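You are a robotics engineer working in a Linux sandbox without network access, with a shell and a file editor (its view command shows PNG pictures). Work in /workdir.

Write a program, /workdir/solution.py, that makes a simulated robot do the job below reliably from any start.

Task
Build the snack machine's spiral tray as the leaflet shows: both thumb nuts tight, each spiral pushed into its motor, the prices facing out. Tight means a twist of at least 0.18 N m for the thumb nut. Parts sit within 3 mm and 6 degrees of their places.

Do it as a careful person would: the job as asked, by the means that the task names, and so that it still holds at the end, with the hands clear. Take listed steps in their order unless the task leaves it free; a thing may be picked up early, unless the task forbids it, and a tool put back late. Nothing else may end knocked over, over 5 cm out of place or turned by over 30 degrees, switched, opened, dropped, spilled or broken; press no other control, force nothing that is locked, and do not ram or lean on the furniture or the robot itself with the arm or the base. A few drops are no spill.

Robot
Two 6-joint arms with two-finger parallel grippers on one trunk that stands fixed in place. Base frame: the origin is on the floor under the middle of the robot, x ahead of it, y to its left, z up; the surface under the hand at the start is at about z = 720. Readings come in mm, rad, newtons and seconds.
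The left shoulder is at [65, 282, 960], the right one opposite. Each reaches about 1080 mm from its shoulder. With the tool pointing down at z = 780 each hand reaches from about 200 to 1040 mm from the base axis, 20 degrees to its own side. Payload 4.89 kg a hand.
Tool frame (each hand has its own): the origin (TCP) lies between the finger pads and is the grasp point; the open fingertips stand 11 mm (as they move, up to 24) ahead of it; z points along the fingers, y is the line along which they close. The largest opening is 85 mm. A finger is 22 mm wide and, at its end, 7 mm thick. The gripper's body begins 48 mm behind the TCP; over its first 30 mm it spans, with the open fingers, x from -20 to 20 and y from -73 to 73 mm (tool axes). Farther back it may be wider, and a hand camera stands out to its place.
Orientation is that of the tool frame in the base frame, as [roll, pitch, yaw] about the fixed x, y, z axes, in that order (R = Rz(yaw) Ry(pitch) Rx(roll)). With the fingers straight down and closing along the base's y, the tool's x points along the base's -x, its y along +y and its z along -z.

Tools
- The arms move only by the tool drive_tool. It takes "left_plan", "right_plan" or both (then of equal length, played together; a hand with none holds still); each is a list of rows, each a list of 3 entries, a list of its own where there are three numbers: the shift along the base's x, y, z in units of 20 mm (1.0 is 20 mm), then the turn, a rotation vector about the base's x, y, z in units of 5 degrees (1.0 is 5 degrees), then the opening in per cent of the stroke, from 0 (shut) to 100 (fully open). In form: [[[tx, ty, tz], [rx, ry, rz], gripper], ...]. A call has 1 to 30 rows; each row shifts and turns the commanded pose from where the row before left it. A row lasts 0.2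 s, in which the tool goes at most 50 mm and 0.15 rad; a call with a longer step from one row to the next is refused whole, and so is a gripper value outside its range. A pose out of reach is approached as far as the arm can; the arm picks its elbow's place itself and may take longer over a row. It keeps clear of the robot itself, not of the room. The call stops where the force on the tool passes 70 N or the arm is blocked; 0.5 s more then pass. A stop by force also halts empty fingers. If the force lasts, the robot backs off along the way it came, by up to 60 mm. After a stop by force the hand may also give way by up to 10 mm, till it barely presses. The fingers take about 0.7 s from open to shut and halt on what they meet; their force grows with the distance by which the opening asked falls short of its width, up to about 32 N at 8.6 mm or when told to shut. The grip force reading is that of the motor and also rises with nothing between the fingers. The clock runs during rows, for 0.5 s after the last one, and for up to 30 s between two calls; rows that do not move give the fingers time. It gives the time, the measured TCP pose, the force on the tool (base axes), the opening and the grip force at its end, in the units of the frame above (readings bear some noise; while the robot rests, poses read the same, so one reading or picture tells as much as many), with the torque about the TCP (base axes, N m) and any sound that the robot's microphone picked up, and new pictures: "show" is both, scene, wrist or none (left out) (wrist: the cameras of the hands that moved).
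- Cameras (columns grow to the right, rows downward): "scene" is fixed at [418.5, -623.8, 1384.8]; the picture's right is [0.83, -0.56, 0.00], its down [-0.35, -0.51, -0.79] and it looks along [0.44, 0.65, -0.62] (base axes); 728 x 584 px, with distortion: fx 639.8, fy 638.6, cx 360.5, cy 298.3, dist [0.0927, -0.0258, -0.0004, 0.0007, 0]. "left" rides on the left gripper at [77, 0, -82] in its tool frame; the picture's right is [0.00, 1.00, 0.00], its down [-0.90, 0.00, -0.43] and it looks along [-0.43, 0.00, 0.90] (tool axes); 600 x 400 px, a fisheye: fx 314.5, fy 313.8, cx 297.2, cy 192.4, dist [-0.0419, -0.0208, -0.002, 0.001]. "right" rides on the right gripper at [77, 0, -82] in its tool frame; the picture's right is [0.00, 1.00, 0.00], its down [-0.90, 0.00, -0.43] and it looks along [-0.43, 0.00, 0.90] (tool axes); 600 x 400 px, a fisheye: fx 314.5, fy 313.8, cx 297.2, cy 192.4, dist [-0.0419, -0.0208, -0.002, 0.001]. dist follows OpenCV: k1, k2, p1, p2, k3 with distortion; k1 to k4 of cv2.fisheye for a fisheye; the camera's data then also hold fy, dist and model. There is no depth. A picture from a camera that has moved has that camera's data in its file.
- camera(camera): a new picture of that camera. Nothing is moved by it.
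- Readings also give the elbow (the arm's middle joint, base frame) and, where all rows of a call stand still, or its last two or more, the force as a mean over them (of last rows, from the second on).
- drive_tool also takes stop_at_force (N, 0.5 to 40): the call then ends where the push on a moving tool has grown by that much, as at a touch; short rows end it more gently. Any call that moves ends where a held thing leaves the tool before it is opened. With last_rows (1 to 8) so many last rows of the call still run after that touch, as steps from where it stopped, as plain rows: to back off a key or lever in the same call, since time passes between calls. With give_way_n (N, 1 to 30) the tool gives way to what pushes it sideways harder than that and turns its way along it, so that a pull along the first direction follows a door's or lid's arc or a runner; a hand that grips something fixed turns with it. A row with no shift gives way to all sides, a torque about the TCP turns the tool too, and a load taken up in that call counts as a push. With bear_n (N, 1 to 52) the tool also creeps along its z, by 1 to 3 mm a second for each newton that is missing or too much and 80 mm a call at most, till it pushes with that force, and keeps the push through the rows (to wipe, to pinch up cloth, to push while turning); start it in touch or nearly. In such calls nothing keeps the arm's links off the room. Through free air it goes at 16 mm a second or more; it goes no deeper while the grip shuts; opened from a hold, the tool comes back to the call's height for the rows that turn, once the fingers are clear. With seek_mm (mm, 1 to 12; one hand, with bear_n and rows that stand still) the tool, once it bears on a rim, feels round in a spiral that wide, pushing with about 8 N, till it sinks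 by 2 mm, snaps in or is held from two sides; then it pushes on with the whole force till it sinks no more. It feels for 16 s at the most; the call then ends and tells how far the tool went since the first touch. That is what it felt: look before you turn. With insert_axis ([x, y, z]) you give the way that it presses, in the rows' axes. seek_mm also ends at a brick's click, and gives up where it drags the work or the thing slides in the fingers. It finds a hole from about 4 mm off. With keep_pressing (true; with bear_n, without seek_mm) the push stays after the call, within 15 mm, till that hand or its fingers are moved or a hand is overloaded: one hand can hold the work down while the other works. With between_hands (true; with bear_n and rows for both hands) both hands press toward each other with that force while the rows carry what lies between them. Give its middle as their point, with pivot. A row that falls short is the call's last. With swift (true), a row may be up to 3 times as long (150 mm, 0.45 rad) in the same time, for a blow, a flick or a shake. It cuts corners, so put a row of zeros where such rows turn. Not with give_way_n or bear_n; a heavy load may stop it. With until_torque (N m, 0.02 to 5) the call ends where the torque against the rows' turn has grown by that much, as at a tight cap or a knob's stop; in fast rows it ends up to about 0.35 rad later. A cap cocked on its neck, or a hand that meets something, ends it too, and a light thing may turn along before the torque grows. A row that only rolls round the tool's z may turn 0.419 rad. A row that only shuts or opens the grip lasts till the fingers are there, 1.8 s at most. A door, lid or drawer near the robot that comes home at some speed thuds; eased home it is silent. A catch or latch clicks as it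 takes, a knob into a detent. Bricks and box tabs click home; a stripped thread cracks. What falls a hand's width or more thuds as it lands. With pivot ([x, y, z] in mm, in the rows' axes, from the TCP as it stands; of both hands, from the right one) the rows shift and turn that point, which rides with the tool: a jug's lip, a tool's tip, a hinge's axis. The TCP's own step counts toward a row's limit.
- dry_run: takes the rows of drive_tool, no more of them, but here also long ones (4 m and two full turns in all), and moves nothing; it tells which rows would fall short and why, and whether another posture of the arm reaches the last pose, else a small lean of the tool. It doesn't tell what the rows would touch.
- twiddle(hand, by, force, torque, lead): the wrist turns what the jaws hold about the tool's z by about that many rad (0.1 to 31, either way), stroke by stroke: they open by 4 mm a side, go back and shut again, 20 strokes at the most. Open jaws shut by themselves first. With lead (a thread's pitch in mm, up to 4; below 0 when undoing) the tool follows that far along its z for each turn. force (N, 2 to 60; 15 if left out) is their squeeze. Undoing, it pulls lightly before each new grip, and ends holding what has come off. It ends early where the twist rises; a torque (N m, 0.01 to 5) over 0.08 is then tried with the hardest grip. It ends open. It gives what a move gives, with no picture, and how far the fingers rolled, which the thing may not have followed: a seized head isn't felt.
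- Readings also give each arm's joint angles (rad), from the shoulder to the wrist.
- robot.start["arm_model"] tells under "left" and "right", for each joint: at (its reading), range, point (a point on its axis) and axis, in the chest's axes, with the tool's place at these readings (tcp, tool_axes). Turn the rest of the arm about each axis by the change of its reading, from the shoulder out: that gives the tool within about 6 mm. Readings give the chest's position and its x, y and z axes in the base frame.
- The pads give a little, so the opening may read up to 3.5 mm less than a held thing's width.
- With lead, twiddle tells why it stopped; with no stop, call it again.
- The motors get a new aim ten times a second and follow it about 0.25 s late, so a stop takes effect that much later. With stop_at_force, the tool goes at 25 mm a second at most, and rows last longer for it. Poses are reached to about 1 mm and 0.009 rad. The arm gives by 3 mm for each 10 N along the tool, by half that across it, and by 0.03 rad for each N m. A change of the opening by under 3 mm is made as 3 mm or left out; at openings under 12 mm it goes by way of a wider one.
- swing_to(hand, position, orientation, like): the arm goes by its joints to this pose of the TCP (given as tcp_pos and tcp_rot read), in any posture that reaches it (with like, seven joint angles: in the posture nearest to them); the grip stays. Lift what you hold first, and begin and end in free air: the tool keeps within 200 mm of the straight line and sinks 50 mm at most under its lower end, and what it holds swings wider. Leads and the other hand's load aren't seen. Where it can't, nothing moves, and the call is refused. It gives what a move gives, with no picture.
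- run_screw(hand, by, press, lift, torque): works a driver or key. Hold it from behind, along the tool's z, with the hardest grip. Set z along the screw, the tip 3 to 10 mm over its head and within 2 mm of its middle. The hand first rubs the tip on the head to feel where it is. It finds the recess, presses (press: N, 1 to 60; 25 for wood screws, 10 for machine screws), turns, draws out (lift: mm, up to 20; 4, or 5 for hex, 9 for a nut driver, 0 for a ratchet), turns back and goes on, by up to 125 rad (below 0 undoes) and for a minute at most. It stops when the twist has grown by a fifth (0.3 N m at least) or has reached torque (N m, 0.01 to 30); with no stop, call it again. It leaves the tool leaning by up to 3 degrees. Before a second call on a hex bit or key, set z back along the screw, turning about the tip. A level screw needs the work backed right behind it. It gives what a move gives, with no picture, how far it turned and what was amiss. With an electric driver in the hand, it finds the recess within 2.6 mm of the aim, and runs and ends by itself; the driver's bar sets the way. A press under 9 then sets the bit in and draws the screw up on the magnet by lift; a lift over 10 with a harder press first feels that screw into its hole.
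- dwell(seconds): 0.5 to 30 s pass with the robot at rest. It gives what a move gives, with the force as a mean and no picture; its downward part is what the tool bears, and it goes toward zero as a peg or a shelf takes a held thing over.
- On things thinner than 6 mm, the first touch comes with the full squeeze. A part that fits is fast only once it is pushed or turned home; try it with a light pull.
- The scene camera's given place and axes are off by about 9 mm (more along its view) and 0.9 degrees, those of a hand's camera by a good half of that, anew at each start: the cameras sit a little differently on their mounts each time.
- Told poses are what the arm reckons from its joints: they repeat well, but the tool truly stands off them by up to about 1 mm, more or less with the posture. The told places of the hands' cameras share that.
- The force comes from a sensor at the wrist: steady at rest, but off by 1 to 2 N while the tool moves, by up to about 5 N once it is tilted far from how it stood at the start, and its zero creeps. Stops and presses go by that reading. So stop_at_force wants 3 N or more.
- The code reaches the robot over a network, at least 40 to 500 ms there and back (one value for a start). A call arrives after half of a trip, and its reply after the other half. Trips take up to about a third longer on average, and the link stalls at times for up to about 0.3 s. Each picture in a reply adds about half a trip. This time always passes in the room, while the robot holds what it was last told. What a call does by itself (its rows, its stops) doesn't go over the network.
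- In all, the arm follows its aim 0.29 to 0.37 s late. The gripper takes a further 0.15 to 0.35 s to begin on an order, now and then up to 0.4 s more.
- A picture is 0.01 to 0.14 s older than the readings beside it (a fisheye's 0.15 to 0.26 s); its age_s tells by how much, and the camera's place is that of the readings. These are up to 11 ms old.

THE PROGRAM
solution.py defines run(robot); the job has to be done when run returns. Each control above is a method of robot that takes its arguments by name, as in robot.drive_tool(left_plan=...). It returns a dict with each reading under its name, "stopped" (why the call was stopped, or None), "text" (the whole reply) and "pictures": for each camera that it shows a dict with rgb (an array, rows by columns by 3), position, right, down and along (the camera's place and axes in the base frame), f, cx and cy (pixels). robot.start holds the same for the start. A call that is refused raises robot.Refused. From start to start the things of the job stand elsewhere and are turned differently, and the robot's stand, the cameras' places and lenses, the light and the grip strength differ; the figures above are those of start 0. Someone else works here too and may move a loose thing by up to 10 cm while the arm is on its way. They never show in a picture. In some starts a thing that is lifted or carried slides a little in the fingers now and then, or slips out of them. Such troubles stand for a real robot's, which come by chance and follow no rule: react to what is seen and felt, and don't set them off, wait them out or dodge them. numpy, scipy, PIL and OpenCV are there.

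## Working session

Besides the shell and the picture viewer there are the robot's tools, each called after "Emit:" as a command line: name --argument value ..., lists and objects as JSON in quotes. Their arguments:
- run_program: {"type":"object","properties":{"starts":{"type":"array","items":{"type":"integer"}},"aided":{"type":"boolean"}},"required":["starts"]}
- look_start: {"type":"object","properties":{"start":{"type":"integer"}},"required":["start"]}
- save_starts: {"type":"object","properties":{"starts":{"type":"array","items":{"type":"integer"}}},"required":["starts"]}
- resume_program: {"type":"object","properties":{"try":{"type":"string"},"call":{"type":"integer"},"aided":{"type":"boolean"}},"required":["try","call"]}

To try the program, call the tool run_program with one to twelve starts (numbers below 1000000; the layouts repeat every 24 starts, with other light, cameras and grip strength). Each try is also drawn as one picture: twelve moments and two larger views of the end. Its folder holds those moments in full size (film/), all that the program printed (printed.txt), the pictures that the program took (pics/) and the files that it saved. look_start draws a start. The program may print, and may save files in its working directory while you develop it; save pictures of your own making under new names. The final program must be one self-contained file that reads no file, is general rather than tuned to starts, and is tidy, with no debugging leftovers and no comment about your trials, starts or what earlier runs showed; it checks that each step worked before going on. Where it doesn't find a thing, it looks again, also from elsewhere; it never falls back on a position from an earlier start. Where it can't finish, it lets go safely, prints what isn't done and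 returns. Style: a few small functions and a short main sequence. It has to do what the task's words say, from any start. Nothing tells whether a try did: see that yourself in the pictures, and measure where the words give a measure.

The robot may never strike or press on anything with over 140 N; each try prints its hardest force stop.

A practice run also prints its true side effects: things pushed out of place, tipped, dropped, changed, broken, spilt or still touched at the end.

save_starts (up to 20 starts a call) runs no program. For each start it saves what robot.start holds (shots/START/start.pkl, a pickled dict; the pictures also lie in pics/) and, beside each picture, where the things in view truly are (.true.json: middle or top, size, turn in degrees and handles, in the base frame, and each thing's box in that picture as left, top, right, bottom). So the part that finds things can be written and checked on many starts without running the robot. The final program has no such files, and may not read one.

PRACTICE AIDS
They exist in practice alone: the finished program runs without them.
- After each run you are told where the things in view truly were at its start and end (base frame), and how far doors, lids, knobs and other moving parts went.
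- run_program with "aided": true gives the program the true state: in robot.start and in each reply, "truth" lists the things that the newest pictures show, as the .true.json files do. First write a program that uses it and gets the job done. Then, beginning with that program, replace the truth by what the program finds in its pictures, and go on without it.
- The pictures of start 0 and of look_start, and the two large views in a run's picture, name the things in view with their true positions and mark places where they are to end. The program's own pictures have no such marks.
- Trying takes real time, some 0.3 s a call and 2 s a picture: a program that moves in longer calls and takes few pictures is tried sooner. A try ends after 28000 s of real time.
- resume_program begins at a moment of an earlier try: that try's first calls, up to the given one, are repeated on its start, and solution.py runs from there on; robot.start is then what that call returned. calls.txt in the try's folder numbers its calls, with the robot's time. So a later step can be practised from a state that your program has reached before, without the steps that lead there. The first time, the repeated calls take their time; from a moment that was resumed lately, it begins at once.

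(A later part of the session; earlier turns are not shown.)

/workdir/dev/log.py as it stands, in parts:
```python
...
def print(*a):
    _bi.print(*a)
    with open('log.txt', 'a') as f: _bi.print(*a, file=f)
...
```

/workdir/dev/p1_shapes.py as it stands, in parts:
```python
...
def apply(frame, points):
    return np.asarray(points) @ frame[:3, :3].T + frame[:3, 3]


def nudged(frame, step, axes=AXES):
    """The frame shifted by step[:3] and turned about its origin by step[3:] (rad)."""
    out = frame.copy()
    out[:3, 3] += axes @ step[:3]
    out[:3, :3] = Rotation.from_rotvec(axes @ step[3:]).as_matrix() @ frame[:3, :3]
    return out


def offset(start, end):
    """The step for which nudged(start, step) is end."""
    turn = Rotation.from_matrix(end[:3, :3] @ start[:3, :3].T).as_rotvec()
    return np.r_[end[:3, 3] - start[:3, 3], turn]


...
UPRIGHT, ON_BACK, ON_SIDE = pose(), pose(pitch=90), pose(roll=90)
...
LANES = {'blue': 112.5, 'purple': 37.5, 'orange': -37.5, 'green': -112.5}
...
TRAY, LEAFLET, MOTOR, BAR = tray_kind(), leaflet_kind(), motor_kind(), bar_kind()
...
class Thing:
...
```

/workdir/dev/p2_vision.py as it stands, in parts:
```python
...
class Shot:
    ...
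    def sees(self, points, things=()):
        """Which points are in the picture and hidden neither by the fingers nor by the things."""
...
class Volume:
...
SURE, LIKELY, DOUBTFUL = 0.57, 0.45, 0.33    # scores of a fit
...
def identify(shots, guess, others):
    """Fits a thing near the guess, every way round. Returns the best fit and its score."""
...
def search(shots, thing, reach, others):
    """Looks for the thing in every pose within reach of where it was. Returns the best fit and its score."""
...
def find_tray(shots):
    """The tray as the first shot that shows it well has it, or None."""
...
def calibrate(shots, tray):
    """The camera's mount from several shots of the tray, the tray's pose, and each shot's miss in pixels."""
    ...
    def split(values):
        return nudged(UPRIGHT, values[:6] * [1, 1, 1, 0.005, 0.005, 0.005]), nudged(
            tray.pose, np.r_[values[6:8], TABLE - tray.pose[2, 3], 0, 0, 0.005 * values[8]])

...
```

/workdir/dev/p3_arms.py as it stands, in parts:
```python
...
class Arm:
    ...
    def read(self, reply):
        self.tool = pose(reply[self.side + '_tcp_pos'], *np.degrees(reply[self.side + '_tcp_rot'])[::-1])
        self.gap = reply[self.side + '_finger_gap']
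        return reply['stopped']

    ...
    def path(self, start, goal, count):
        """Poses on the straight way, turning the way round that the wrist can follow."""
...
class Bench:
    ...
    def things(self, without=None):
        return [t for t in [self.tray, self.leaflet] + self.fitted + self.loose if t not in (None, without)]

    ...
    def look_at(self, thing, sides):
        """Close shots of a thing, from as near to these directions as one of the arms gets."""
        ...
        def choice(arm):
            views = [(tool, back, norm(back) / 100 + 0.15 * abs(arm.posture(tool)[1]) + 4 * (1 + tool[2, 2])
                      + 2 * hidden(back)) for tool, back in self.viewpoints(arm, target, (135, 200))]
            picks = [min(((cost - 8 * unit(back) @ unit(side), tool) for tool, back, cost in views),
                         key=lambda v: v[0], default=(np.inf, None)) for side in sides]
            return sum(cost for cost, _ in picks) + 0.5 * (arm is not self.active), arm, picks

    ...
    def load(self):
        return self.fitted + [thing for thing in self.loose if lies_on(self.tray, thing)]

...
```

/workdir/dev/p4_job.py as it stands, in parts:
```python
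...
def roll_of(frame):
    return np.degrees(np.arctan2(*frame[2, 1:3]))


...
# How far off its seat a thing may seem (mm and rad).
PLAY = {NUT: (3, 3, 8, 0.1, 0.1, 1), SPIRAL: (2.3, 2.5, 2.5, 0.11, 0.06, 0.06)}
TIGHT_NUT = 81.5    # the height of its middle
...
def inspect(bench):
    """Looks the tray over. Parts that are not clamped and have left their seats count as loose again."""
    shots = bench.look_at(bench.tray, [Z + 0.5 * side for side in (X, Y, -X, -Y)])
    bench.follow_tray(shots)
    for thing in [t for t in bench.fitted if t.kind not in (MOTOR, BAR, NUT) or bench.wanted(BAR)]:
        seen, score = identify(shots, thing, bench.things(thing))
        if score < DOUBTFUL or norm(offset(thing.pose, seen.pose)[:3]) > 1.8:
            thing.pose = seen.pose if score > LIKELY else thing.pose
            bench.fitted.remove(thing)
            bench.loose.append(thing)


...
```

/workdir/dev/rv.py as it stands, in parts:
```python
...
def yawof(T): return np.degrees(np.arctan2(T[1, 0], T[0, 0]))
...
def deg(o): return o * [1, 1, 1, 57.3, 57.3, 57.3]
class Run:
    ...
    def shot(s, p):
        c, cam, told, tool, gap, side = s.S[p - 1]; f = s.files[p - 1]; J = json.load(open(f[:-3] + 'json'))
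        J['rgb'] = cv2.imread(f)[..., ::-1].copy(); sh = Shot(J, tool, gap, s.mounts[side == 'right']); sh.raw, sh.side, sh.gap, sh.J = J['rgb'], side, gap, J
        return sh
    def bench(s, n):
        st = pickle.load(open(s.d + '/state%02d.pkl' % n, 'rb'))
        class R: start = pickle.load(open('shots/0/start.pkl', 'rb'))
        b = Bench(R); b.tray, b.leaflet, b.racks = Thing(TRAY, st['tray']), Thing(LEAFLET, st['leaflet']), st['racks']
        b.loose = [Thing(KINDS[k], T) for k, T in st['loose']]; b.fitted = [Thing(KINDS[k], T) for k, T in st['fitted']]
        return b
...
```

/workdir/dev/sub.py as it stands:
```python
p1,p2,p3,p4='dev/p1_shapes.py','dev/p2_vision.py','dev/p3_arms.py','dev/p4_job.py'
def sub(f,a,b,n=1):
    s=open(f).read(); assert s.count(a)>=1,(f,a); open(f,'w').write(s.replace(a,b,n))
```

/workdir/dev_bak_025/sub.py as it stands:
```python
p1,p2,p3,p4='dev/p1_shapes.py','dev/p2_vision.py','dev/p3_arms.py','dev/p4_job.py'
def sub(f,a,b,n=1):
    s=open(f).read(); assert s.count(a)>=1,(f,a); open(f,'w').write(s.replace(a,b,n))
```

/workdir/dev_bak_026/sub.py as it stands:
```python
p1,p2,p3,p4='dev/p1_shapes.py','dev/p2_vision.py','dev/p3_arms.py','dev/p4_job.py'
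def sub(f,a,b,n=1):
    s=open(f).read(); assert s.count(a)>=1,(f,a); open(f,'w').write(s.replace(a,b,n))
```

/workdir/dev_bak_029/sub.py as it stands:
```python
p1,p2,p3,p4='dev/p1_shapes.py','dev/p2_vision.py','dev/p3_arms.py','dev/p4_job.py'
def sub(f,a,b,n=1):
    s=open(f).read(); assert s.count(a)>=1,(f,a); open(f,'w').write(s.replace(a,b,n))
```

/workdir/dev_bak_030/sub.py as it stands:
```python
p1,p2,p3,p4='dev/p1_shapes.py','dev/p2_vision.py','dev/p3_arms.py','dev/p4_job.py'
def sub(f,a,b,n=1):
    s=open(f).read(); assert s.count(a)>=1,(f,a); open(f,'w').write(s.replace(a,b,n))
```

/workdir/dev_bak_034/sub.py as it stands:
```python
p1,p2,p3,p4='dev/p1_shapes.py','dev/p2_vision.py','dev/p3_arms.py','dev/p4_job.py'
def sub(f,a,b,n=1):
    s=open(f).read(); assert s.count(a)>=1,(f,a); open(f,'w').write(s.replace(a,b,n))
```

```bash
cd /workdir && grep -H "inspect (spiral" runs/034*/log.txt | python -c "
import sys,re,numpy as np
for l in sys.stdin:
    m=re.search(r'inspect \((.*?)\[.*, ([\d.]+)\) moved \[(.*?)\]',l)
    v=np.array([float(x) for x in m.group(3).split()])
    if np.linalg.norm(v[:3])>1.4 or abs(v[5])>1.5: print(l.strip()[5:170])
"; grep -n "spiral" runs/034_start143/log.txt | grep -v "sight\|^.*    spiral" | cut -c1-170; ls runs/034_start143
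```

```text
034_start120/log.txt:1423 c545 p137 inspect (spiral[694.3 248.8 752.8] y0.8 up0.99 r7, 0.62) moved [ 0.3  1.1  1.5  7.3  1.  -1.1]
034_start121/log.txt:1738 c714 p182 inspect (spiral[701.2   1.5 751.3] y2.2 up1.00 r-1, 0.62) moved [-0.2  1.1  0.9  3.2  0.8 -0.3]
034_start124/log.txt:1599 c575 p156 inspect (spiral[694.5 237.3 753.2] y1.2 up1.00 r4, 0.52) moved [-0.2  0.2  2.8  6.5  1.7 -0.6]
034_start124/log.txt:2110 c819 p222 inspect (spiral[698.2  85.7 751.1] y3.4 up1.00 r-2, 0.47) moved [-0.8 -0.4  1.2 -3.  -0.3 -0.3]
034_start124/log.txt:2142 c831 p228 inspect (spiral[698.1  85.7 751.3] y3.2 up1.00 r-3, 0.48) moved [-0.9 -0.3  1.4 -4.6 -0.5 -0.6]
034_start124/log.txt:2174 c843 p234 inspect (spiral[698.1  85.8 751.1] y3.4 up1.00 r-2, 0.50) moved [-0.6 -0.1  1.3 -3.1 -0.1 -0.3]
034_start129/log.txt:2415 c984 p260 inspect (spiral[721.9 119.1 750.6] y-172.6 up0.99 r-9, 0.51) moved [ 0.6 -1.3 -0.1  7.6  1.5 -0.1]
034_start130/log.txt:1424 c481 p129 inspect (spiral[697.4 277.9 752.4] y7.3 up1.00 r1, 0.57) moved [-0.6  0.2  1.6  1.1  0.8 -0.4]
034_start130/log.txt:1612 c575 p154 inspect (spiral[697.6 278.8 752.3] y7.1 up1.00 r-3, 0.55) moved [-0.6  0.8  1.3 -2.9  0.3 -0.6]
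034_start130/log.txt:1612 c575 p154 inspect (spiral[706.6 205.1 750.8] y7.0 up1.00 r-4, 0.54) moved [-0.5  2.6  0.1 -0.2 -0.2 -1.8]
034_start130/log.txt:1901 c708 p188 inspect (spiral[724.   56.6 751.4] y7.5 up1.00 r-4, 0.59) moved [-0.8  0.4  1.2 -2.1  0.3 -0.1]
034_start130/log.txt:1901 c708 p188 inspect (spiral[705.9 204.7 750.9] y7.7 up1.00 r-4, 0.59) moved [-0.3 -0.7  1.2 -2.8  0.   0. ]
034_start133/log.txt:1505 c547 p139 inspect (spiral[698.1 315.7 752. ] y2.2 up1.00 r4, 0.64) moved [-0.6 -0.6  1.4  8.1  0.9  0.5]
034_start138/log.txt:2085 c822 p207 inspect (spiral[712.7 292.8 750.8] y175.9 up1.00 r-2, 0.57) moved [ 0.  -1.5  0.6  3.3  0.5 -0.4]
158:1091 c336 p93 === install spiral [  0.7 112.5  31. ]
159:1100 c340 p95 examine (spiral[728.7 492.7 750.7] y-90.9 up1.00 r0, 0.56) moved [-0.2 -0.4 -0.3  0.3 -6.5  0. ]
161:1107 c342 p96 spiral above 0.59 [ 1.   0.4  0.  -0.   0.  -0.4]
171:1155 c366 p100 examine (spiral[713.6 269.7 750.2] y-2.7 up1.00 r5, 0.61) moved [-0.9 -2.3 -0.6  4.5 -0.3  2. ]
172:1155 c366 p100 === install spiral [ 0.7 37.5 31. ]
173:1164 c370 p102 examine (spiral[648.9 494.2 750.9] y-91.1 up1.00 r2, 0.56) moved [-0.1 -0.2  0.3  0.4 -4.5 -0.3]
175:1171 c372 p103 spiral above 0.57 [ 0.5  0.6  0.  -0.  -0.  -0.2]
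185:1229 c399 p107 examine (spiral[708.6 196.2 750.4] y-4.7 up1.00 r3, 0.62) moved [ 0.5 -0.8 -0.6  1.4  0.1  0.2]
186:1229 c399 p107 === install spiral [  0.7 -37.5  31. ]
187:1238 c403 p109 examine (spiral[808.9 491.2 750.5] y-91.1 up1.00 r0, 0.56) moved [ 0.1 -0.5 -0.6  0.2 -6.  -0.1]
189:1245 c405 p110 spiral above 0.56 [ 0.4  0.8  0.  -0.  -0.   0.2]
199:1297 c432 p114 examine (spiral[702.5 120.9 750.6] y-4.8 up1.00 r2, 0.65) moved [ 0.4 -1.4 -0.1  1.3  0.1 -0.1]
200:1297 c432 p114 === install spiral [   0.7 -112.5   31. ]
201:1315 c437 p116 examine (spiral[1055.8  527.   744.2] y-108.4 up1.00 r-1, 0.58) moved [ 1.5  0.3 -0.6 -1.5 -6.4  0.4]
203:1323 c439 p117 spiral above 0.59 [ 0.1  0.2  0.  -0.   0.  -0.2]
212:1369 c464 p121 examine (spiral[674.6  45.9 750.7] y-5.0 up0.97 r-14, 0.64) moved [-0.2 -3.8 -0.2  2.1  0.2 -0.3]
214:1374 c466 p122 spiral above 0.61 [-0.1  0.4  0.  -0.  -0.  -0. ]
224:1427 c493 p126 examine (spiral[695.7  45.2 749.9] y-3.3 up1.00 r5, 0.67) moved [ 0.  -2.8 -1.1  4.8  0.1  1.4]
226:1433 c495 p127 spiral above 0.59 [ 0.4  0.   0.  -0.  -0.  -0.8]
236:1486 c521 p131 examine (spiral[695.5  46.8 750.6] y-4.9 up1.00 r1, 0.65) moved [-0.3 -1.1 -0.3  0.9  0.1 -0.1]
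238:1504 c529 p135 inspect (spiral[713.4 269.8 750.5] y-2.4 up0.99 r6, 0.63) moved [-0.1  0.1  0.3  1.3  0.4  0.2]
239:1504 c529 p135 inspect (spiral[708.7 196.8 750.2] y-4.6 up1.00 r2, 0.64) moved [-0.   0.3  0.1 -0.8  0.1 -0.1]
240:1504 c529 p135 inspect (spiral[702.2 121.1 750.3] y-4.5 up1.00 r-1, 0.62) moved [-0.2 -0.1 -0.2 -2.4  0.   0.3]
241:1504 c529 p135 inspect (spiral[695.6  47.1 750.3] y-5.2 up1.00 r3, 0.60) moved [ 0.   0.5  0.1  2.6 -0.3 -0.4]
282:1694 c621 p160 inspect (spiral[712.8 269.7 751.2] y-2.7 up1.00 r-3, 0.66) moved [-0.8 -0.2  0.9 -7.9  0.3 -0. ]
283:1694 c621 p160 inspect (spiral[708.3 197.2 750.3] y-4.9 up1.00 r-3, 0.64) moved [-0.6  0.5  0.1 -6.5 -0.1 -0.3]
284:1694 c621 p160 inspect (spiral[702.1 120.8 750.6] y-4.4 up1.00 r-1, 0.67) moved [-0.5 -0.4 -0.1 -2.5 -0.1  0.4]
285:1694 c621 p160 inspect (spiral[695.4  46.8 751. ] y-4.8 up1.00 r1, 0.65) moved [-0.3  0.   0.6 -0.3 -0.1  0. ]
360:2102 c795 p210 inspect (spiral[712.6 270.7 750.2] y-2.6 up1.00 r-1, 0.60) moved [-0.6  0.1  0.3 -5.9 -0.1  0.1]
361:2102 c795 p210 inspect (spiral[708.  197.8 750.3] y-4.6 up1.00 r1, 0.58) moved [-0.6  0.4  0.5 -1.8 -0.3 -0.1]
362:2102 c795 p210 inspect (spiral[701.8 122.  750.5] y-4.6 up1.00 r3, 0.59) moved [-0.5 -0.1  0.3  1.6 -0.4  0.1]
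363:2102 c795 p210 inspect (spiral[695.3  47.4 750.2] y-4.7 up0.99 r6, 0.57) moved [-0.3 -0.2  0.2  5.1 -0.5  0.1]
calls.txt
film
film.png
log.txt
pics
printed.txt
shots.pkl
solution.py
state00.pkl
state01.pkl
state02.pkl
state03.pkl
state04.pkl
state05.pkl
state06.pkl
state07.pkl
state08.pkl
state09.pkl
state10.pkl
state11.pkl
state12.pkl
state13.pkl
state14.pkl
state15.pkl
state16.pkl
state17.pkl
```

```bash
cd /workdir && cat > /tmp/sp.py <<'E'
exec(open('dev/rv.py').read())
rows=[]
for d in sorted(glob.glob('runs/029*')+glob.glob('runs/030*')+glob.glob('runs/034*')):
    f=d+'/state10.pkl'; g=d+'/state11.pkl'
    if not os.path.exists(g): continue
    st=pickle.load(open(g,'rb'))
    r=[]
    for k,T in st['fitted']:
        if k=='spiral':
            L=inv(st['tray'])@T; y=min(LANES.values(),key=lambda y:abs(y-L[1,3]))
            r.append((L[0,3]-.7,L[1,3]-y,L[2,3]-31,yawof(L),roll_of(L)))
    r=np.array(r); rows.append(r); print(d[5:],'y',r[:,1],'yaw',r[:,3],'x',r[:,0])
r=np.vstack(rows); print(r.mean(0),r.std(0),np.percentile(abs(r[:,1]),[50,80,90,95,100]))
print(np.polyfit(r[:,3],r[:,1],1),np.corrcoef(r[:,3],r[:,1]))
E
python /tmp/sp.py; sed -n 158,172p runs/034_start143/log.txt | cut -c1-260
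```

```text
029_start57 y [-1.59 -0.29 -0.75  0.01] yaw [-0.02  0.29  0.12 -0.46] x [-0.14 -0.21 -0.2   0.11]
029_start67 y [ 0.04 -0.93 -1.93 -0.41] yaw [ 0.06  0.45  0.25 -0.19] x [-0.28  0.28 -0.54  0.28]
029_start70 y [ 0.81 -0.7  -0.59 -0.79] yaw [ 0.42 -0.04  0.44  0.02] x [ 0.2   0.65 -0.25  0.81]
029_start71 y [-1.02 -1.29 -0.17 -1.41] yaw [-0.2   0.44  0.46  0.03] x [-0.65 -0.64 -0.19 -0.22]
029_start76 y [-1.13 -1.32 -1.5  -0.69] yaw [0.4  1.21 0.51 0.1 ] x [-0.5  -0.5  -0.82 -0.74]
029_start81 y [-1.83 -0.47 -0.53 -0.7 ] yaw [1.18 0.02 0.14 0.24] x [-0.9  -0.48 -0.6   0.25]
029_start85 y [-0.58 -1.08 -0.53 -1.36] yaw [-0.56  0.05 -0.06  0.28] x [-0.51 -0.46 -0.62 -0.45]
029_start90 y [-1.3  -1.05 -0.56 -0.88] yaw [ 0.1  -0.03  0.   -0.52] x [-0.39 -0.18  0.17 -0.55]
029_start92 y [-0.27  0.79  1.24 -0.83] yaw [ 0.22 -0.24 -0.2   0.63] x [-0.52 -0.59 -0.73 -0.72]
030_start101 y [-1.09 -1.61 -2.13 -1.66] yaw [0.14 1.18 0.84 0.22] x [-0.4   1.   -0.15 -0.01]
030_start103 y [ 0.62 -0.56 -0.52  0.05] yaw [-0.15  0.33  0.04  0.67] x [ 0.4  -0.37 -0.12 -0.66]
030_start104 y [0.36 0.62 0.28 0.66] yaw [ 0.22  0.08  0.1  -0.06] x [-0.26  0.48  0.28  0.31]
030_start107 y [-0.51  0.48  0.1   0.42] yaw [ 0.31 -0.05  0.29 -0.22] x [-0.28 -0.68 -0.51  0.41]
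030_start110 y [ 0.16 -0.15  1.08 -0.49] yaw [0.22 0.13 0.19 0.14] x [-0.63 -0.48 -0.76 -0.54]
030_start112 y [-0.01  0.28  1.41 -1.76] yaw [-0.07  0.21 -0.03  0.51] x [-0.84 -0.69 -0.67 -1.51]
030_start113 y [ 0.    0.34 -0.93 -1.11] yaw [-0.11 -0.    0.63 -0.1 ] x [-0.03  0.08 -0.32 -0.07]
030_start118 y [ 0.38 -1.24 -0.74  0.13] yaw [0.06 0.97 0.28 0.21] x [-0.34 -0.41 -0.51 -0.54]
030_start96 y [-1.81 -0.33 -1.01 -1.86] yaw [ 0.91  0.97 -0.08  0.76] x [-0.84 -0.48 -0.76 -0.3 ]
030_start97 y [-1.89 -1.25 -0.93 -1.  ] yaw [ 0.52  0.52  0.04 -0.19] x [ 0.19  0.67  0.49 -0.08]
030_start98 y [-0.59 -1.15 -0.62 -1.89] yaw [0.68 0.34 1.32 0.31] x [-0.1  -0.72 -0.85 -0.54]
030_start99 y [ 0.67 -1.57 -0.66 -1.15] yaw [-0.    0.45 -0.13 -0.01] x [-0.61 -0.68 -0.67 -0.77]
034_start120 y [-1.45 -1.3  -1.38 -1.04] yaw [0.16 0.91 0.84 0.39] x [-0.52 -0.76 -0.99 -0.48]
034_start121 y [-0.54 -1.29  0.28 -1.73] yaw [-0.09  0.45  0.17  0.64] x [-0.15 -0.3  -0.36 -0.24]
034_start124 y [-0.94 -2.   -1.88 -0.86] yaw [0.27 2.16 0.22 0.39] x [-0.48 -1.16 -0.93 -0.5 ]
034_start126 y [-0.59 -1.21  0.38 -0.32] yaw [0.73 0.54 0.03 0.26] x [-0.27 -0.98 -1.46 -0.67]
034_start129 y [-1.75 -0.42 -1.67  0.17] yaw [0.59 0.21 0.14 0.69] x [ 0.37 -0.14 -0.33  0.02]
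034_start130 y [-1.14 -2.26 -0.51 -0.52] yaw [0.67 1.71 0.13 0.64] x [-0.7  -0.98 -0.71 -0.77]
034_start133 y [-0.81 -1.33 -1.13 -0.8 ] yaw [-0.    0.1   0.17  0.12] x [-0.17 -0.39  0.06  0.14]
034_start134 y [ 0.67 -0.85 -1.14 -0.95] yaw [0.03 0.54 1.66 0.06] x [-0.25 -0.34 -1.12 -0.26]
034_start138 y [-2.06 -1.22 -0.87 -0.85] yaw [ 0.59  0.32 -0.03 -0.48] x [-0.27 -0.48 -0.32 -0.26]
034_start139 y [-1.3  -0.97 -1.2   0.85] yaw [ 0.14  0.63  0.31 -0.3 ] x [ 0.55 -0.21 -0.43  0.81]
034_start143 y [-2.35 -0.71 -1.35 -1.13] yaw [ 2.03  0.16 -0.05 -0.12] x [-0.7   0.6   0.49 -0.25]
[-0.33 -0.73 -0.44  0.3  -1.01] [0.46 0.8  0.36 0.46 3.17] [0.86 1.36 1.76 1.89 2.35]
[-0.82 -0.49] [[ 1.   -0.47]
 [-0.47  1.  ]]
1091 c336 p93 === install spiral [  0.7 112.5  31. ]
1100 c340 p95 examine (spiral[728.7 492.7 750.7] y-90.9 up1.00 r0, 0.56) moved [-0.2 -0.4 -0.3  0.3 -6.5  0. ]
1100 c340 p95 plan hop 1.9 left w50 goal[  0.7 112.5  31. ] y0 tilt 15 at [56.9  0.  17. ] 
1107 c342 p96 spiral above 0.59 [ 1.   0.4  0.  -0.   0.  -0.4]
1115 c347 p96 settle [728.4 436.2 804.7] err [ 0.5 -0.2 -0.8 -0.2 -0.   0.3] 
1117 c348 p96 feel [  0.   -0.  -36.2] left 0.5 F [ 0.1 -0.2 -0.1] M [ 6. -1.  3.] gap 59.2 
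1120 c350 p96 jaws gap 49.6 F [0.3 0.  0.5] 
1128 c353 p97 sight spi 0.53 [ 0.1 -1.2  0.   0.   0.   0.2]; spi 0.70 [ 1.1 -0.2 -0.1 -0.1  1.8 -0.4]; spi 0.60 [ 1.2 -0.8  1.6 -0.   1.9 -0.1]; tra 0.60 [-0.  -0.  -0.6 -0.  -0.  -0. ]; tra 0.62 [-0.3 -0.2 -0.4 -0.   0.  -0. ]; tra 0.46 [-2.  -0.7  0.2  0.  
1130 c355 p98 sight spi 0.54 [-0.  -0.9 -0.  -0.  -0.  -0.1]; spi 0.54 [ 0.1 -0.9  0.2 -0.1 -0.1 -0.2]; spi 0.62 [ 0.9 -0.6  1.7 -0.1  1.  -0.2]; tra 0.63 [-0.   0.  -0.4  0.   0.  -0. ]; tra 0.61 [-0.9  0.3 -0.   0.  -0.   0.2]; tra 0.59 [-1.1  0.3  0.  -0.  
1134 c357 p98 settle [750.3 269.8 778.2] err [ 0.  -0.2 -0.6 -0.1  0.  -0.1] 
1136 c358 p98 feel [ -0.   -0.  -15.4] left 9.0 F [0.3 1.1 0.7] M [-9. -5.  0.] gap 48.5 
1144 c360 p98 feel [32.9 -2.7 -0. ] left 11.1 F [-0.4  0.2 -0.6] M [-3.  0.  0.] gap 48.5 
1155 c366 p100 tray tra 0.73 [ 0.  -0.  -0.1 -0.   0.  -0. ]; tra 0.73 [ 0.1 -0.  -0.1 -0.   0.  -0. ]; tra 0.73 [ 0.  -0.  -0.2 -0.   0.   0. ] tray[704.5 159.9 719.9] y-4.7 up1.00
1155 c366 p100 examine (spiral[713.6 269.7 750.2] y-2.7 up1.00 r5, 0.61) moved [-0.9 -2.3 -0.6  4.5 -0.3  2. ]
1155 c366 p100 === install spiral [ 0.7 37.5 31. ]
```

```bash
cd /workdir && cat > /tmp/e.py <<'E'
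exec(open('dev/sub.py').read())
sub(p4,'SPIRAL: (2.3, 2.5, 2.5, 0.11, 0.06, 0.06)}','SPIRAL: (2.3, 2.1, 2.5, 0.11, 0.06, 0.035)}')
sub(p4,'''        seen, score = identify(shots, thing, bench.things(thing))
        if score < DOUBTFUL or norm(offset(thing.pose, seen.pose)[:3]) > 1.8:
''','''        seen, score = identify(shots, thing, bench.things(thing))
        if score < DOUBTFUL:
            seen, score = identify(bench.look_at(thing, [Z + 0.5 * X, Z - 0.5 * X]), thing, bench.things(thing))
        if score < DOUBTFUL or norm(offset(thing.pose, seen.pose)[:3]) > 1.8:
''')
E
python /tmp/e.py; for s in 134 129 139; do echo == $s; grep -n -B9 -A1 "^Trouble" runs/034_start$s/log.txt | cut -c1-200; done
```

```text
== 134
244-1383 c525 p139 examine (divider[ 618.1 -202.   754.2] y101.0 up1.00, 0.67) moved [-0.2 -0.8  0.8 -0.  -0.   0.1]
245-1383 c525 p139 plan hop 2.4 left w4 goal[-12.   0.  32.] y180 tilt 0 at [ 0.   0.  39.8] 
246-1388 c527 p140 divider above 0.64 [-0.2  0.6  0.  -0.   0.  -0.1]
247-1394 c532 p140 settle [ 618.1 -202.1  814. ] err [ 0.3 -0.3 -0.  -0.   0.  -0. ] 
248-1396 c533 p140 feel [ -0.  -0. -20.] left -0.0 F [-0.5  1.5  0.8] M [-20.  -9.  -1.] gap 12.8 
249-1398 c534 p140 jaws gap 4.0 F [0.2 1.6 0.6] 
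250-1401 c536 p140 read stopped in row 6 (left hand): the held thing left the tool; the commanded pose is now the  heard: thud 
251-1402 c537 p140 jaws gap 0.0 F [-0.7  0.3 -0.6] 
252-1402 c537 p140 put_down divider[ 638.4 -107.5  754.2] y100.9 up1.00 
253:Trouble: the left arm did not arrive (stopped in row 6 (left hand): the held thing left the tool; the commanded pose is now the measured one).
254-1438 c562 p151 tray tra 0.65 [-0.  -0.  -0.   0.1 -0.  -0. ]; tra 0.67 [-0.4 -0.2  0.3  0.   0.1 -0.1]; tra 0.67 [-0.4 -0.1  0.3  0.   0.1 -0.1] tray[699.  118.5 720.3] y-2.6 up1.00
--
264-    green tag[ 856.7 -103.   743. ] y2.1 up1.00 [18s]
265-1454 c570 p155 === install divider [-12.   0.  32.]
266-1478 c574 p157 examine (divider[ 626.3 -183.7  740.9] y116.4 up0.02, 0.56) moved [-0.1 -0.1 -0.2  0.   0.   0.2]
267-1478 c574 p157 plan hop 17.7 right w52 goal[-12.   0.  32.] y0 >> hop 2.9 left w4 goal[-12.   0.  32.] y0 at [ 30.7  -0.  -41.9] tilt 15 at [ -2.2 -21.6  -0. ] [5s]
268-1486 c576 p158 divider above 0.66 [ 0.3 -0.4  0.   0.   0.  -0.1]
269-1488 c577 p158 settle [ 629.5 -188.2  782. ] err [0.1 0.  0.  0.1 0.1 0.2] 
270-1490 c578 p158 feel [ -0.3  -0.2 -20. ] left 0.3 F [ 0.   1.5 -0.4] M [-19.  -2.   7.] gap 61.2 
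271-1492 c579 p158 read stopped in row 1 (right hand): the held thing left the tool; the commanded pose is now the  
272-1493 c580 p158 jaws gap 4.0 F [-2.2  1.   5.1] 
273:Trouble: the jaws missed the divider.
274-1529 c605 p169 tray tra 0.66 [ 0.   0.   0.5 -0.   0.1  0. ]; tra 0.66 [ 0.1  0.1  0.5 -0.   0.1  0. ]; tra 0.67 [-0.   0.1  0.5 -0.   0.1  0. ] tray[699.1 118.6 720.5] y-2.5 up1.00
== 129
191-1174 c413 p109 examine (spiral[800.8 543.8 750.6] y-92.6 up1.00 r-2, 0.51) moved [-0.9 -0.3 -0.3  0.2  1.2 -0.1]
192-1174 c413 p109 plan hop 1.8 left w50 goal[ 0.7 37.5 31. ] y0 tilt 15 at [56.9 -0.5 17. ] 
193-1178 c415 p110 spiral above 0.53 [-0.3  0.4  0.  -0.  -0.   0.1]
194-1184 c420 p110 settle [798.1 487.3 804.5] err [ 0.3 -0.1 -0.5  0.2 -0.1  0.3] 
195-1187 c421 p110 feel [ -0.    0.  -36.5] left 0.8 F [ 1.1 -0.7 -1. ] M [ 5. 14. -6.] gap 58.7 
196-1189 c423 p110 jaws gap 50.0 F [ 0.5 -0.5 -1.1] 
197-1191 c424 p110 read stopped in row 5 (left hand): the held thing left the tool; the commanded pose is now the   
198-1192 c425 p110 jaws gap 0.0 F [ 0.4 -0.5 -1.6] 
199-1192 c425 p110 put_down spiral[800.2 544.4 750.7] y-92.4 up1.00 r-2 
200:Trouble: the left arm did not arrive (stopped in row 5 (left hand): the held thing left the tool; the commanded pose is now the measured one).
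201-1229 c450 p121 tray tra 0.58 [-0.  -0.  -0.5  0.   0.1 -0. ]; tra 0.61 [-0.5 -0.2  0.  -0.   0.1  0. ]; tra 0.56 [-0.  -0.3  0.   0.   0.1  0.1] tray[707.9 232.  720. ] y-173.0 up1.00
--
234-1365 c507 p132 feel [-32.7  -4.1  -0.1] left 21.4 F [ 0.7 -0.9 -0.9] M [14. -8. -6.] gap 46.8 
235-1368 c510 p133 sight spi 0.31 [-0.  -0.9  0.   0.  -0.  -0.1]; spi 0.44 [-5.9  0.3 10.9 -0.1  4.2  0.1]; ..23..; tra 0.34 [-0.   0.   1.   0.1 -0.1  0. ]; tra 0.40 [-0.7  0.3  0.7  0.  -0.1  0.1];
236-1377 c515 p133 settle [685.1 193.7 788.2] err [-0.4  0.1  0.1 -0.2  0.2 -0.3] 
237-1380 c516 p133 feel [ -0.   -0.  -16.1] left 2.0 F [-1.7 -0.9  0.1] M [ 15. -14.  -9.] gap 43.2 
238-1385 c518 p133 feel [-32.7  -4.1  -0.1] left 22.6 F [-0.8 -1.6 -1.6] M [ 19.  -8. -10.] gap 42.8 
239-1387 c520 p133 jaws gap 42.8 F [-1.7 -2.1 -1.5] 
240-1400 c527 p133 settle [798.  492.3 780.1] err [-0.4  0.2 -0.1  0.4  0.  -0. ] 
241-1401 c528 p133 feel [ -0.   -0.  -15.9] left 15.0 F [ 0.7 -1.4 -2.3] M [-13.   1.  -6.] gap 42.8 
242-1401 c528 p133 put_down spiral[799.6 544.  750.4] y-91.5 up1.00 r-1 
243:Trouble: the spiral does not go in.
244-1438 c553 p144 tray tra 0.46 [-0.  -0.  -1.5  0.1  0.1 -0. ]; tra 0.56 [-1.1 -0.8 -0.2  0.   0.1 -0.4]; tra 0.56 [-0.5 -0.7 -0.6  0.   0.1 -0.4]; tra 0.58 [-0.8  1.3 -0.2 -0.   0.1 -0.9] tray[708.
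--
273-1567 c601 p157 examine (spiral[1072.8  533.6  745. ] y-149.4 up1.00 r-4, 0.56) moved [ 0.9 -1.  -0.4 -1.7 -1.6 -0.3]
274-1567 c601 p157 plan hop 13.4 left w50 goal[-20.3 112.5  31. ] y0 tilt 28 at [27.2 -1.2 17.5] 
275-1574 c603 p158 spiral above 0.53 [-0.5  0.5  0.  -0.   0.   0.5]
276-1580 c608 p158 settle [1048.8  520.   799.5] err [ 0.1  0.4 -0.2 -0.1  0.2 -0.3] 
277-1583 c609 p158 feel [ -0.    0.  -36.8] left 0.2 F [1.  0.4 0.7] M [-7. 16. -2.] gap 59.0 
278-1586 c611 p158 jaws gap 47.2 F [-0.8 -0.4  3.1] 
279-1588 c612 p158 read stopped in row 5 (left hand): the held thing left the tool; the commanded pose is now the   
280-1589 c613 p158 jaws gap 0.0 F [0.9 0.2 0.6] 
281-1589 c613 p158 put_down spiral[1072.   534.3  745. ] y-148.8 up1.00 r-4 
282:Trouble: the left arm did not arrive (stopped in row 5 (left hand): the held thing left the tool; the commanded pose is now the measured one).
283-1628 c638 p169 tray tra 0.59 [-0.  -0.  -0.1  0.1  0.1 -0. ]; tra 0.60 [-0.4 -0.3  0.3  0.   0.1 -0.1]; tra 0.60 [-0.4 -0.3  0.3  0.   0.1 -0.1] tray[707.8 232.2 720.3] y-173.1 up1.00
== 139
72- 363 c150 p44 examine (motor[ 749.6 -265.6  747.2] y177.1 up1.00, 0.73) moved [ 0.   0.3 -0.1 -0.  -0.1  0.8]
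73- 363 c150 p44 plan hop 0.9 right w28 goal[95.  37.5 34. ] y0 tilt 0 at [ 0.   0.  25.5] 
74- 372 c153 p45 motor above 0.70 [-0.  -0.   0.   0.   0.  -0.1]
75- 381 c158 p45 settle [ 749.4 -265.6  804.6] err [ 0.2  0.4  0.9 -0.2 -0.2  0.4] 
76- 383 c159 p45 feel [  0.1  -0.  -32.9] left -0.8 F [-0.7  0.   0.2] M [ 2. -9.  1.] gap 37.1 
77- 386 c161 p45 jaws gap 28.1 F [-0.6 -0.5  0.4] 
78- 388 c162 p45 read stopped in row 5 (right hand): the held thing left the tool; the commanded pose is now the  
79- 389 c163 p45 jaws gap 0.0 F [-0.4 -0.5 -0.5] 
80- 389 c163 p45 put_down motor[ 749.2 -265.6  747.2] y177.0 up1.00 
81:Trouble: the right arm did not arrive (stopped in row 5 (right hand): the held thing left the tool; the commanded pose is now the measured one).
82- 433 c188 p56 tray tra 0.67 [ 0.  -0.   1.1 -0.1 -0.1  0. ]; tra 0.76 [ 1.1 -0.5 -0.2 -0.1 -0.1  0. ]; tra 0.76 [ 1.1 -0.5 -0.2 -0.1 -0.1 -0. ] tray[696.4 186.3 719.8] y-177.3 up1.00
--
321-1879 c686 p180 examine (green tag[808.7  79.9 741.1] y2.9 up1.00, 0.68) moved [ 0.2  0.1 -0.5  0.   0.   0.2]
322-1879 c686 p180 plan hop 3.0 left w5 goal[-108.  -112.5   22. ] y0 tilt 0 at [ 0.   0.  23.9] 
323-1891 c689 p181 green tag above 0.53 [ 1.7 -0.9  0.  -0.   0.  -0.4]
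324-1899 c694 p181 settle [810.4  79.  787. ] err [ 0.1  0.5 -0.2 -0.   0.2 -0.1] 
325-1901 c695 p181 feel [ -0.   -0.  -21.8] left 0.6 F [0.3 0.4 0.9] M [-4.  7.  2.] gap 14.0 
326-1903 c696 p181 jaws gap 4.7 F [-1.2 -0.1  0.9] 
327-1907 c698 p181 read stopped in row 9 (left hand): the held thing left the tool; the commanded pose is now the  heard: thud 
328-1908 c699 p181 jaws gap 0.0 F [-0.3 -0.2  0.4] 
329-1908 c699 p181 put_down green tag[807.4 131.2 741.1] y2.6 up1.00 
330:Trouble: the left arm did not arrive (stopped in row 9 (left hand): the held thing left the tool; the commanded pose is now the measured one).
331-1951 c724 p192 tray tra 0.57 [ 0.  -0.   1.2 -0.1  0.1 -0. ]; tra 0.76 [ 1.4 -0.7 -0.6 -0.   0.   0. ]; tra 0.76 [ 1.4 -0.7 -0.6 -0.   0.   0. ] tray[696.6 186.3 719.4] y-177.2 up1.00
--
439-2584 c984 p246 sight blu 0.43 [ 0.   0.1  0.  -0.  -0.   0. ]; blu 0.51 [-0.2  0.1  0.8  0.  -0.8  0. ]; ..22..; blu 0.38 [ 4.4  0.1 -2.1  0.   2.5 -0. ]; tra 0.55 [ 0.   0.  -0.3 -0.  -0.   0. ];
440-2592 c989 p246 settle [810.6  73.9 788.2] err [ 0.3 -0.4 -0.2  0.  -0.1  0.1] 
441-2595 c990 p246 feel [ -0.   -0.  -25.8] left 11.8 F [-0.2  0.5  1.1] M [-8.  3.  5.] gap 4.7 
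442-2602 c991 p246 read stopped in row 2 (left hand): it sank and bears again, or is held from two sides; the comm the left tool went since the first touch: [-1.8, 1.1, -1.1] 
443-2602 c991 p246 seek [808.6  74.7 772.8] F [0.7 0.6 0.6] 
444-2619 c997 p248 tray tra 0.60 [ 0.  -0.  -1.2  0.1  0.2 -0. ]; tra 0.59 [ 0.1 -0.3 -1.   0.1  0.1 -0.1]; tra 0.59 [ 0.3 -0.  -1.2  0.1  0.1 -0.2]; tra 0.59 [-0.2  0.5 -1.   0.1  0.1 -0.6] tray[696.
445-2619 c997 p248 examine (blue tag[808.4  78.1 743.7] y-179.0 up0.96, 0.50) moved [ -1.9  -1.4   3.1 -13.8   9.1  -0.7]
446-2619 c997 p248 plan hop 3.5 left w5 goal[-108.   112.5   22. ] y0 tilt 18 at [ 0.   2.6 27.6] 
447-2626 c999 p249 blue tag above 0.22 [ 2.1  3.2 -0.   0.  -0.  -0.6]
448:Trouble: the blue tag has been moved.
449-2671 c1024 p260 tray tra 0.63 [-0.  -0.  -1.1 -0.  -0.  -0. ]; tra 0.64 [-0.2 -0.3 -0.9 -0.   0.  -0.1]; tra 0.58 [ 0.5 -0.2 -1.  -0.   0.1 -0.1] tray[696.5 186.2 719.1] y-177.2 up1.00
```

```bash
cd /workdir && cat > /tmp/cal2.py <<'E'
exec(open('dev/rv.py').read())
import multiprocessing as mp
def one(a):
    i,d=a
    R=Run(d); out=[]; rng=np.random.default_rng(i)
    for side,ps in (('left',range(1,11)),('right',range(11,20))):
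        S=[R.shot(p) for p in ps]
        true=R.mounts[side=='right']
        if '135' in d and side=='left': true=nudged(UPRIGHT,np.r_[-8.5,-7.1,-4.2,np.radians([-.1,-.2,.5])])
        a=rng.uniform(0,6.28); new=nudged(UPRIGHT,np.r_[14*np.cos(a),14*np.sin(a),rng.choice([-18,18]),np.radians(rng.normal(0,.6,3))])
        for s in S: s.told=s.told@true@inv(new); s.camera=s.told.copy()
        tray=find_tray(S[:6]) if side=='left' else Thing(TRAY,fl)
        if tray is None: return d+' no tray'
        points = apply(tray.pose, TRAY.edges[:, :3])
        m,fl,res=calibrate([s for s in S if s.sees(points).mean()>0.4],tray)
        out.append('%s err %s bad %d'%(side[0],deg(offset(new,m))[:3],(res>.9).sum()))
    return d[5:]+'  '+'  '.join(out)
if __name__=='__main__':
    np.set_printoptions(precision=1)
    with mp.Pool(2) as P:
        for r in P.imap(one,enumerate(sorted(glob.glob('runs/034*'))+sorted(glob.glob('runs/030*')))): print(r,flush=True)
E
OMP_NUM_THREADS=1 OPENBLAS_NUM_THREADS=1 timeout 570 python /tmp/cal2.py; cat dev/build.sh
```

```text
034_start120  l err [-0.  -0.3 -0. ] bad 0  r err [-0.  -0.4  0.1] bad 0
034_start121  l err [ 0.1 -0.4 -0. ] bad 0  r err [-0.  -0.7  0. ] bad 0
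034_start124  l err [-0.8 -0.7 -0.4] bad 0  r err [-0.3 -0.7  0.1] bad 0
034_start126  l err [-0.  -0.2 -0. ] bad 0  r err [-0.  -0.3  0.1] bad 0
034_start129  l err [ 0.1 -0.5 -0.5] bad 0  r err [ 0.1 -1.3 -0.4] bad 0
034_start130  l err [0.3 0.4 0.1] bad 0  r err [ 0.1  0.5 -0.1] bad 0
034_start133  l err [-0.   1.4 -0.2] bad 0  r err [ 0.3  1.4 -0.5] bad 0
034_start134  l err [-0.3 -0.6 -0.2] bad 0  r err [-0.2 -0.6  0.1] bad 0
034_start135  l err [-0.5  0.4 -0.3] bad 0  r err [-0.1  0.5 -0.2] bad 0
034_start138  l err [0.1 0.5 0.4] bad 1  r err [0.2 1.  0.2] bad 0
034_start139  l err [-0.   0.3  0.1] bad 0  r err [0.  0.3 0.2] bad 0
034_start143  l err [-0.1 -0.2 -0.1] bad 0  r err [-0.1 -0.3  0.1] bad 0
030_start101  l err [0.4 0.  0.2] bad 0  r err [-0.2 -0.   0.1] bad 0
030_start103  l err [ 0.3 -0.2  0.2] bad 0  r err [ 0.  -0.4  0.1] bad 0
030_start104  l err [-1.   0.6 -0.8] bad 0  r err [-0.2  1.2 -0.1] bad 0
030_start107  l err [-0.4  0.3 -0.2] bad 0  r err [-0.   0.5 -0.1] bad 0
030_start110  l err [0.3 0.  0.2] bad 0  r err [ 0.2 -0.3 -0.1] bad 0
030_start112  l err [-0.9  0.2 -0.5] bad 0  r err [ 0.3 -0.3 -0.1] bad 0
030_start113  l err [-0.3 -0.5 -0.1] bad 0  r err [-0.1 -0.5  0.1] bad 0
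030_start118  l err [-0.2 -0.1 -0.1] bad 0  r err [-0.   0.2 -0.1] bad 0
030_start96  l err [-0.1 -0.7  0. ] bad 0  r err [ 0.  -1.2  0.2] bad 0
030_start97  l err [-0.   1.2 -0.1] bad 0  r err [ 0.2  2.  -0.3] bad 0
030_start98  l err [-0.   0.6 -0. ] bad 0  r err [ 0.1  0.7 -0.2] bad 0
030_start99  l err [-0.5 -0.3 -0.2] bad 0  r err [-0.  -0.3  0. ] bad 0
#!/bin/bash
cd /workdir; cat dev/p1_shapes.py dev/p2_vision.py dev/p3_arms.py dev/p4_job.py > solution.py
[ "$1" = final ] || cat dev/log.py "$@" >> solution.py
python -c "import solution"
```

```bash
cd /workdir && dev/build.sh && wc solution.py
```

```text
 1837 12172 91970 solution.py
```

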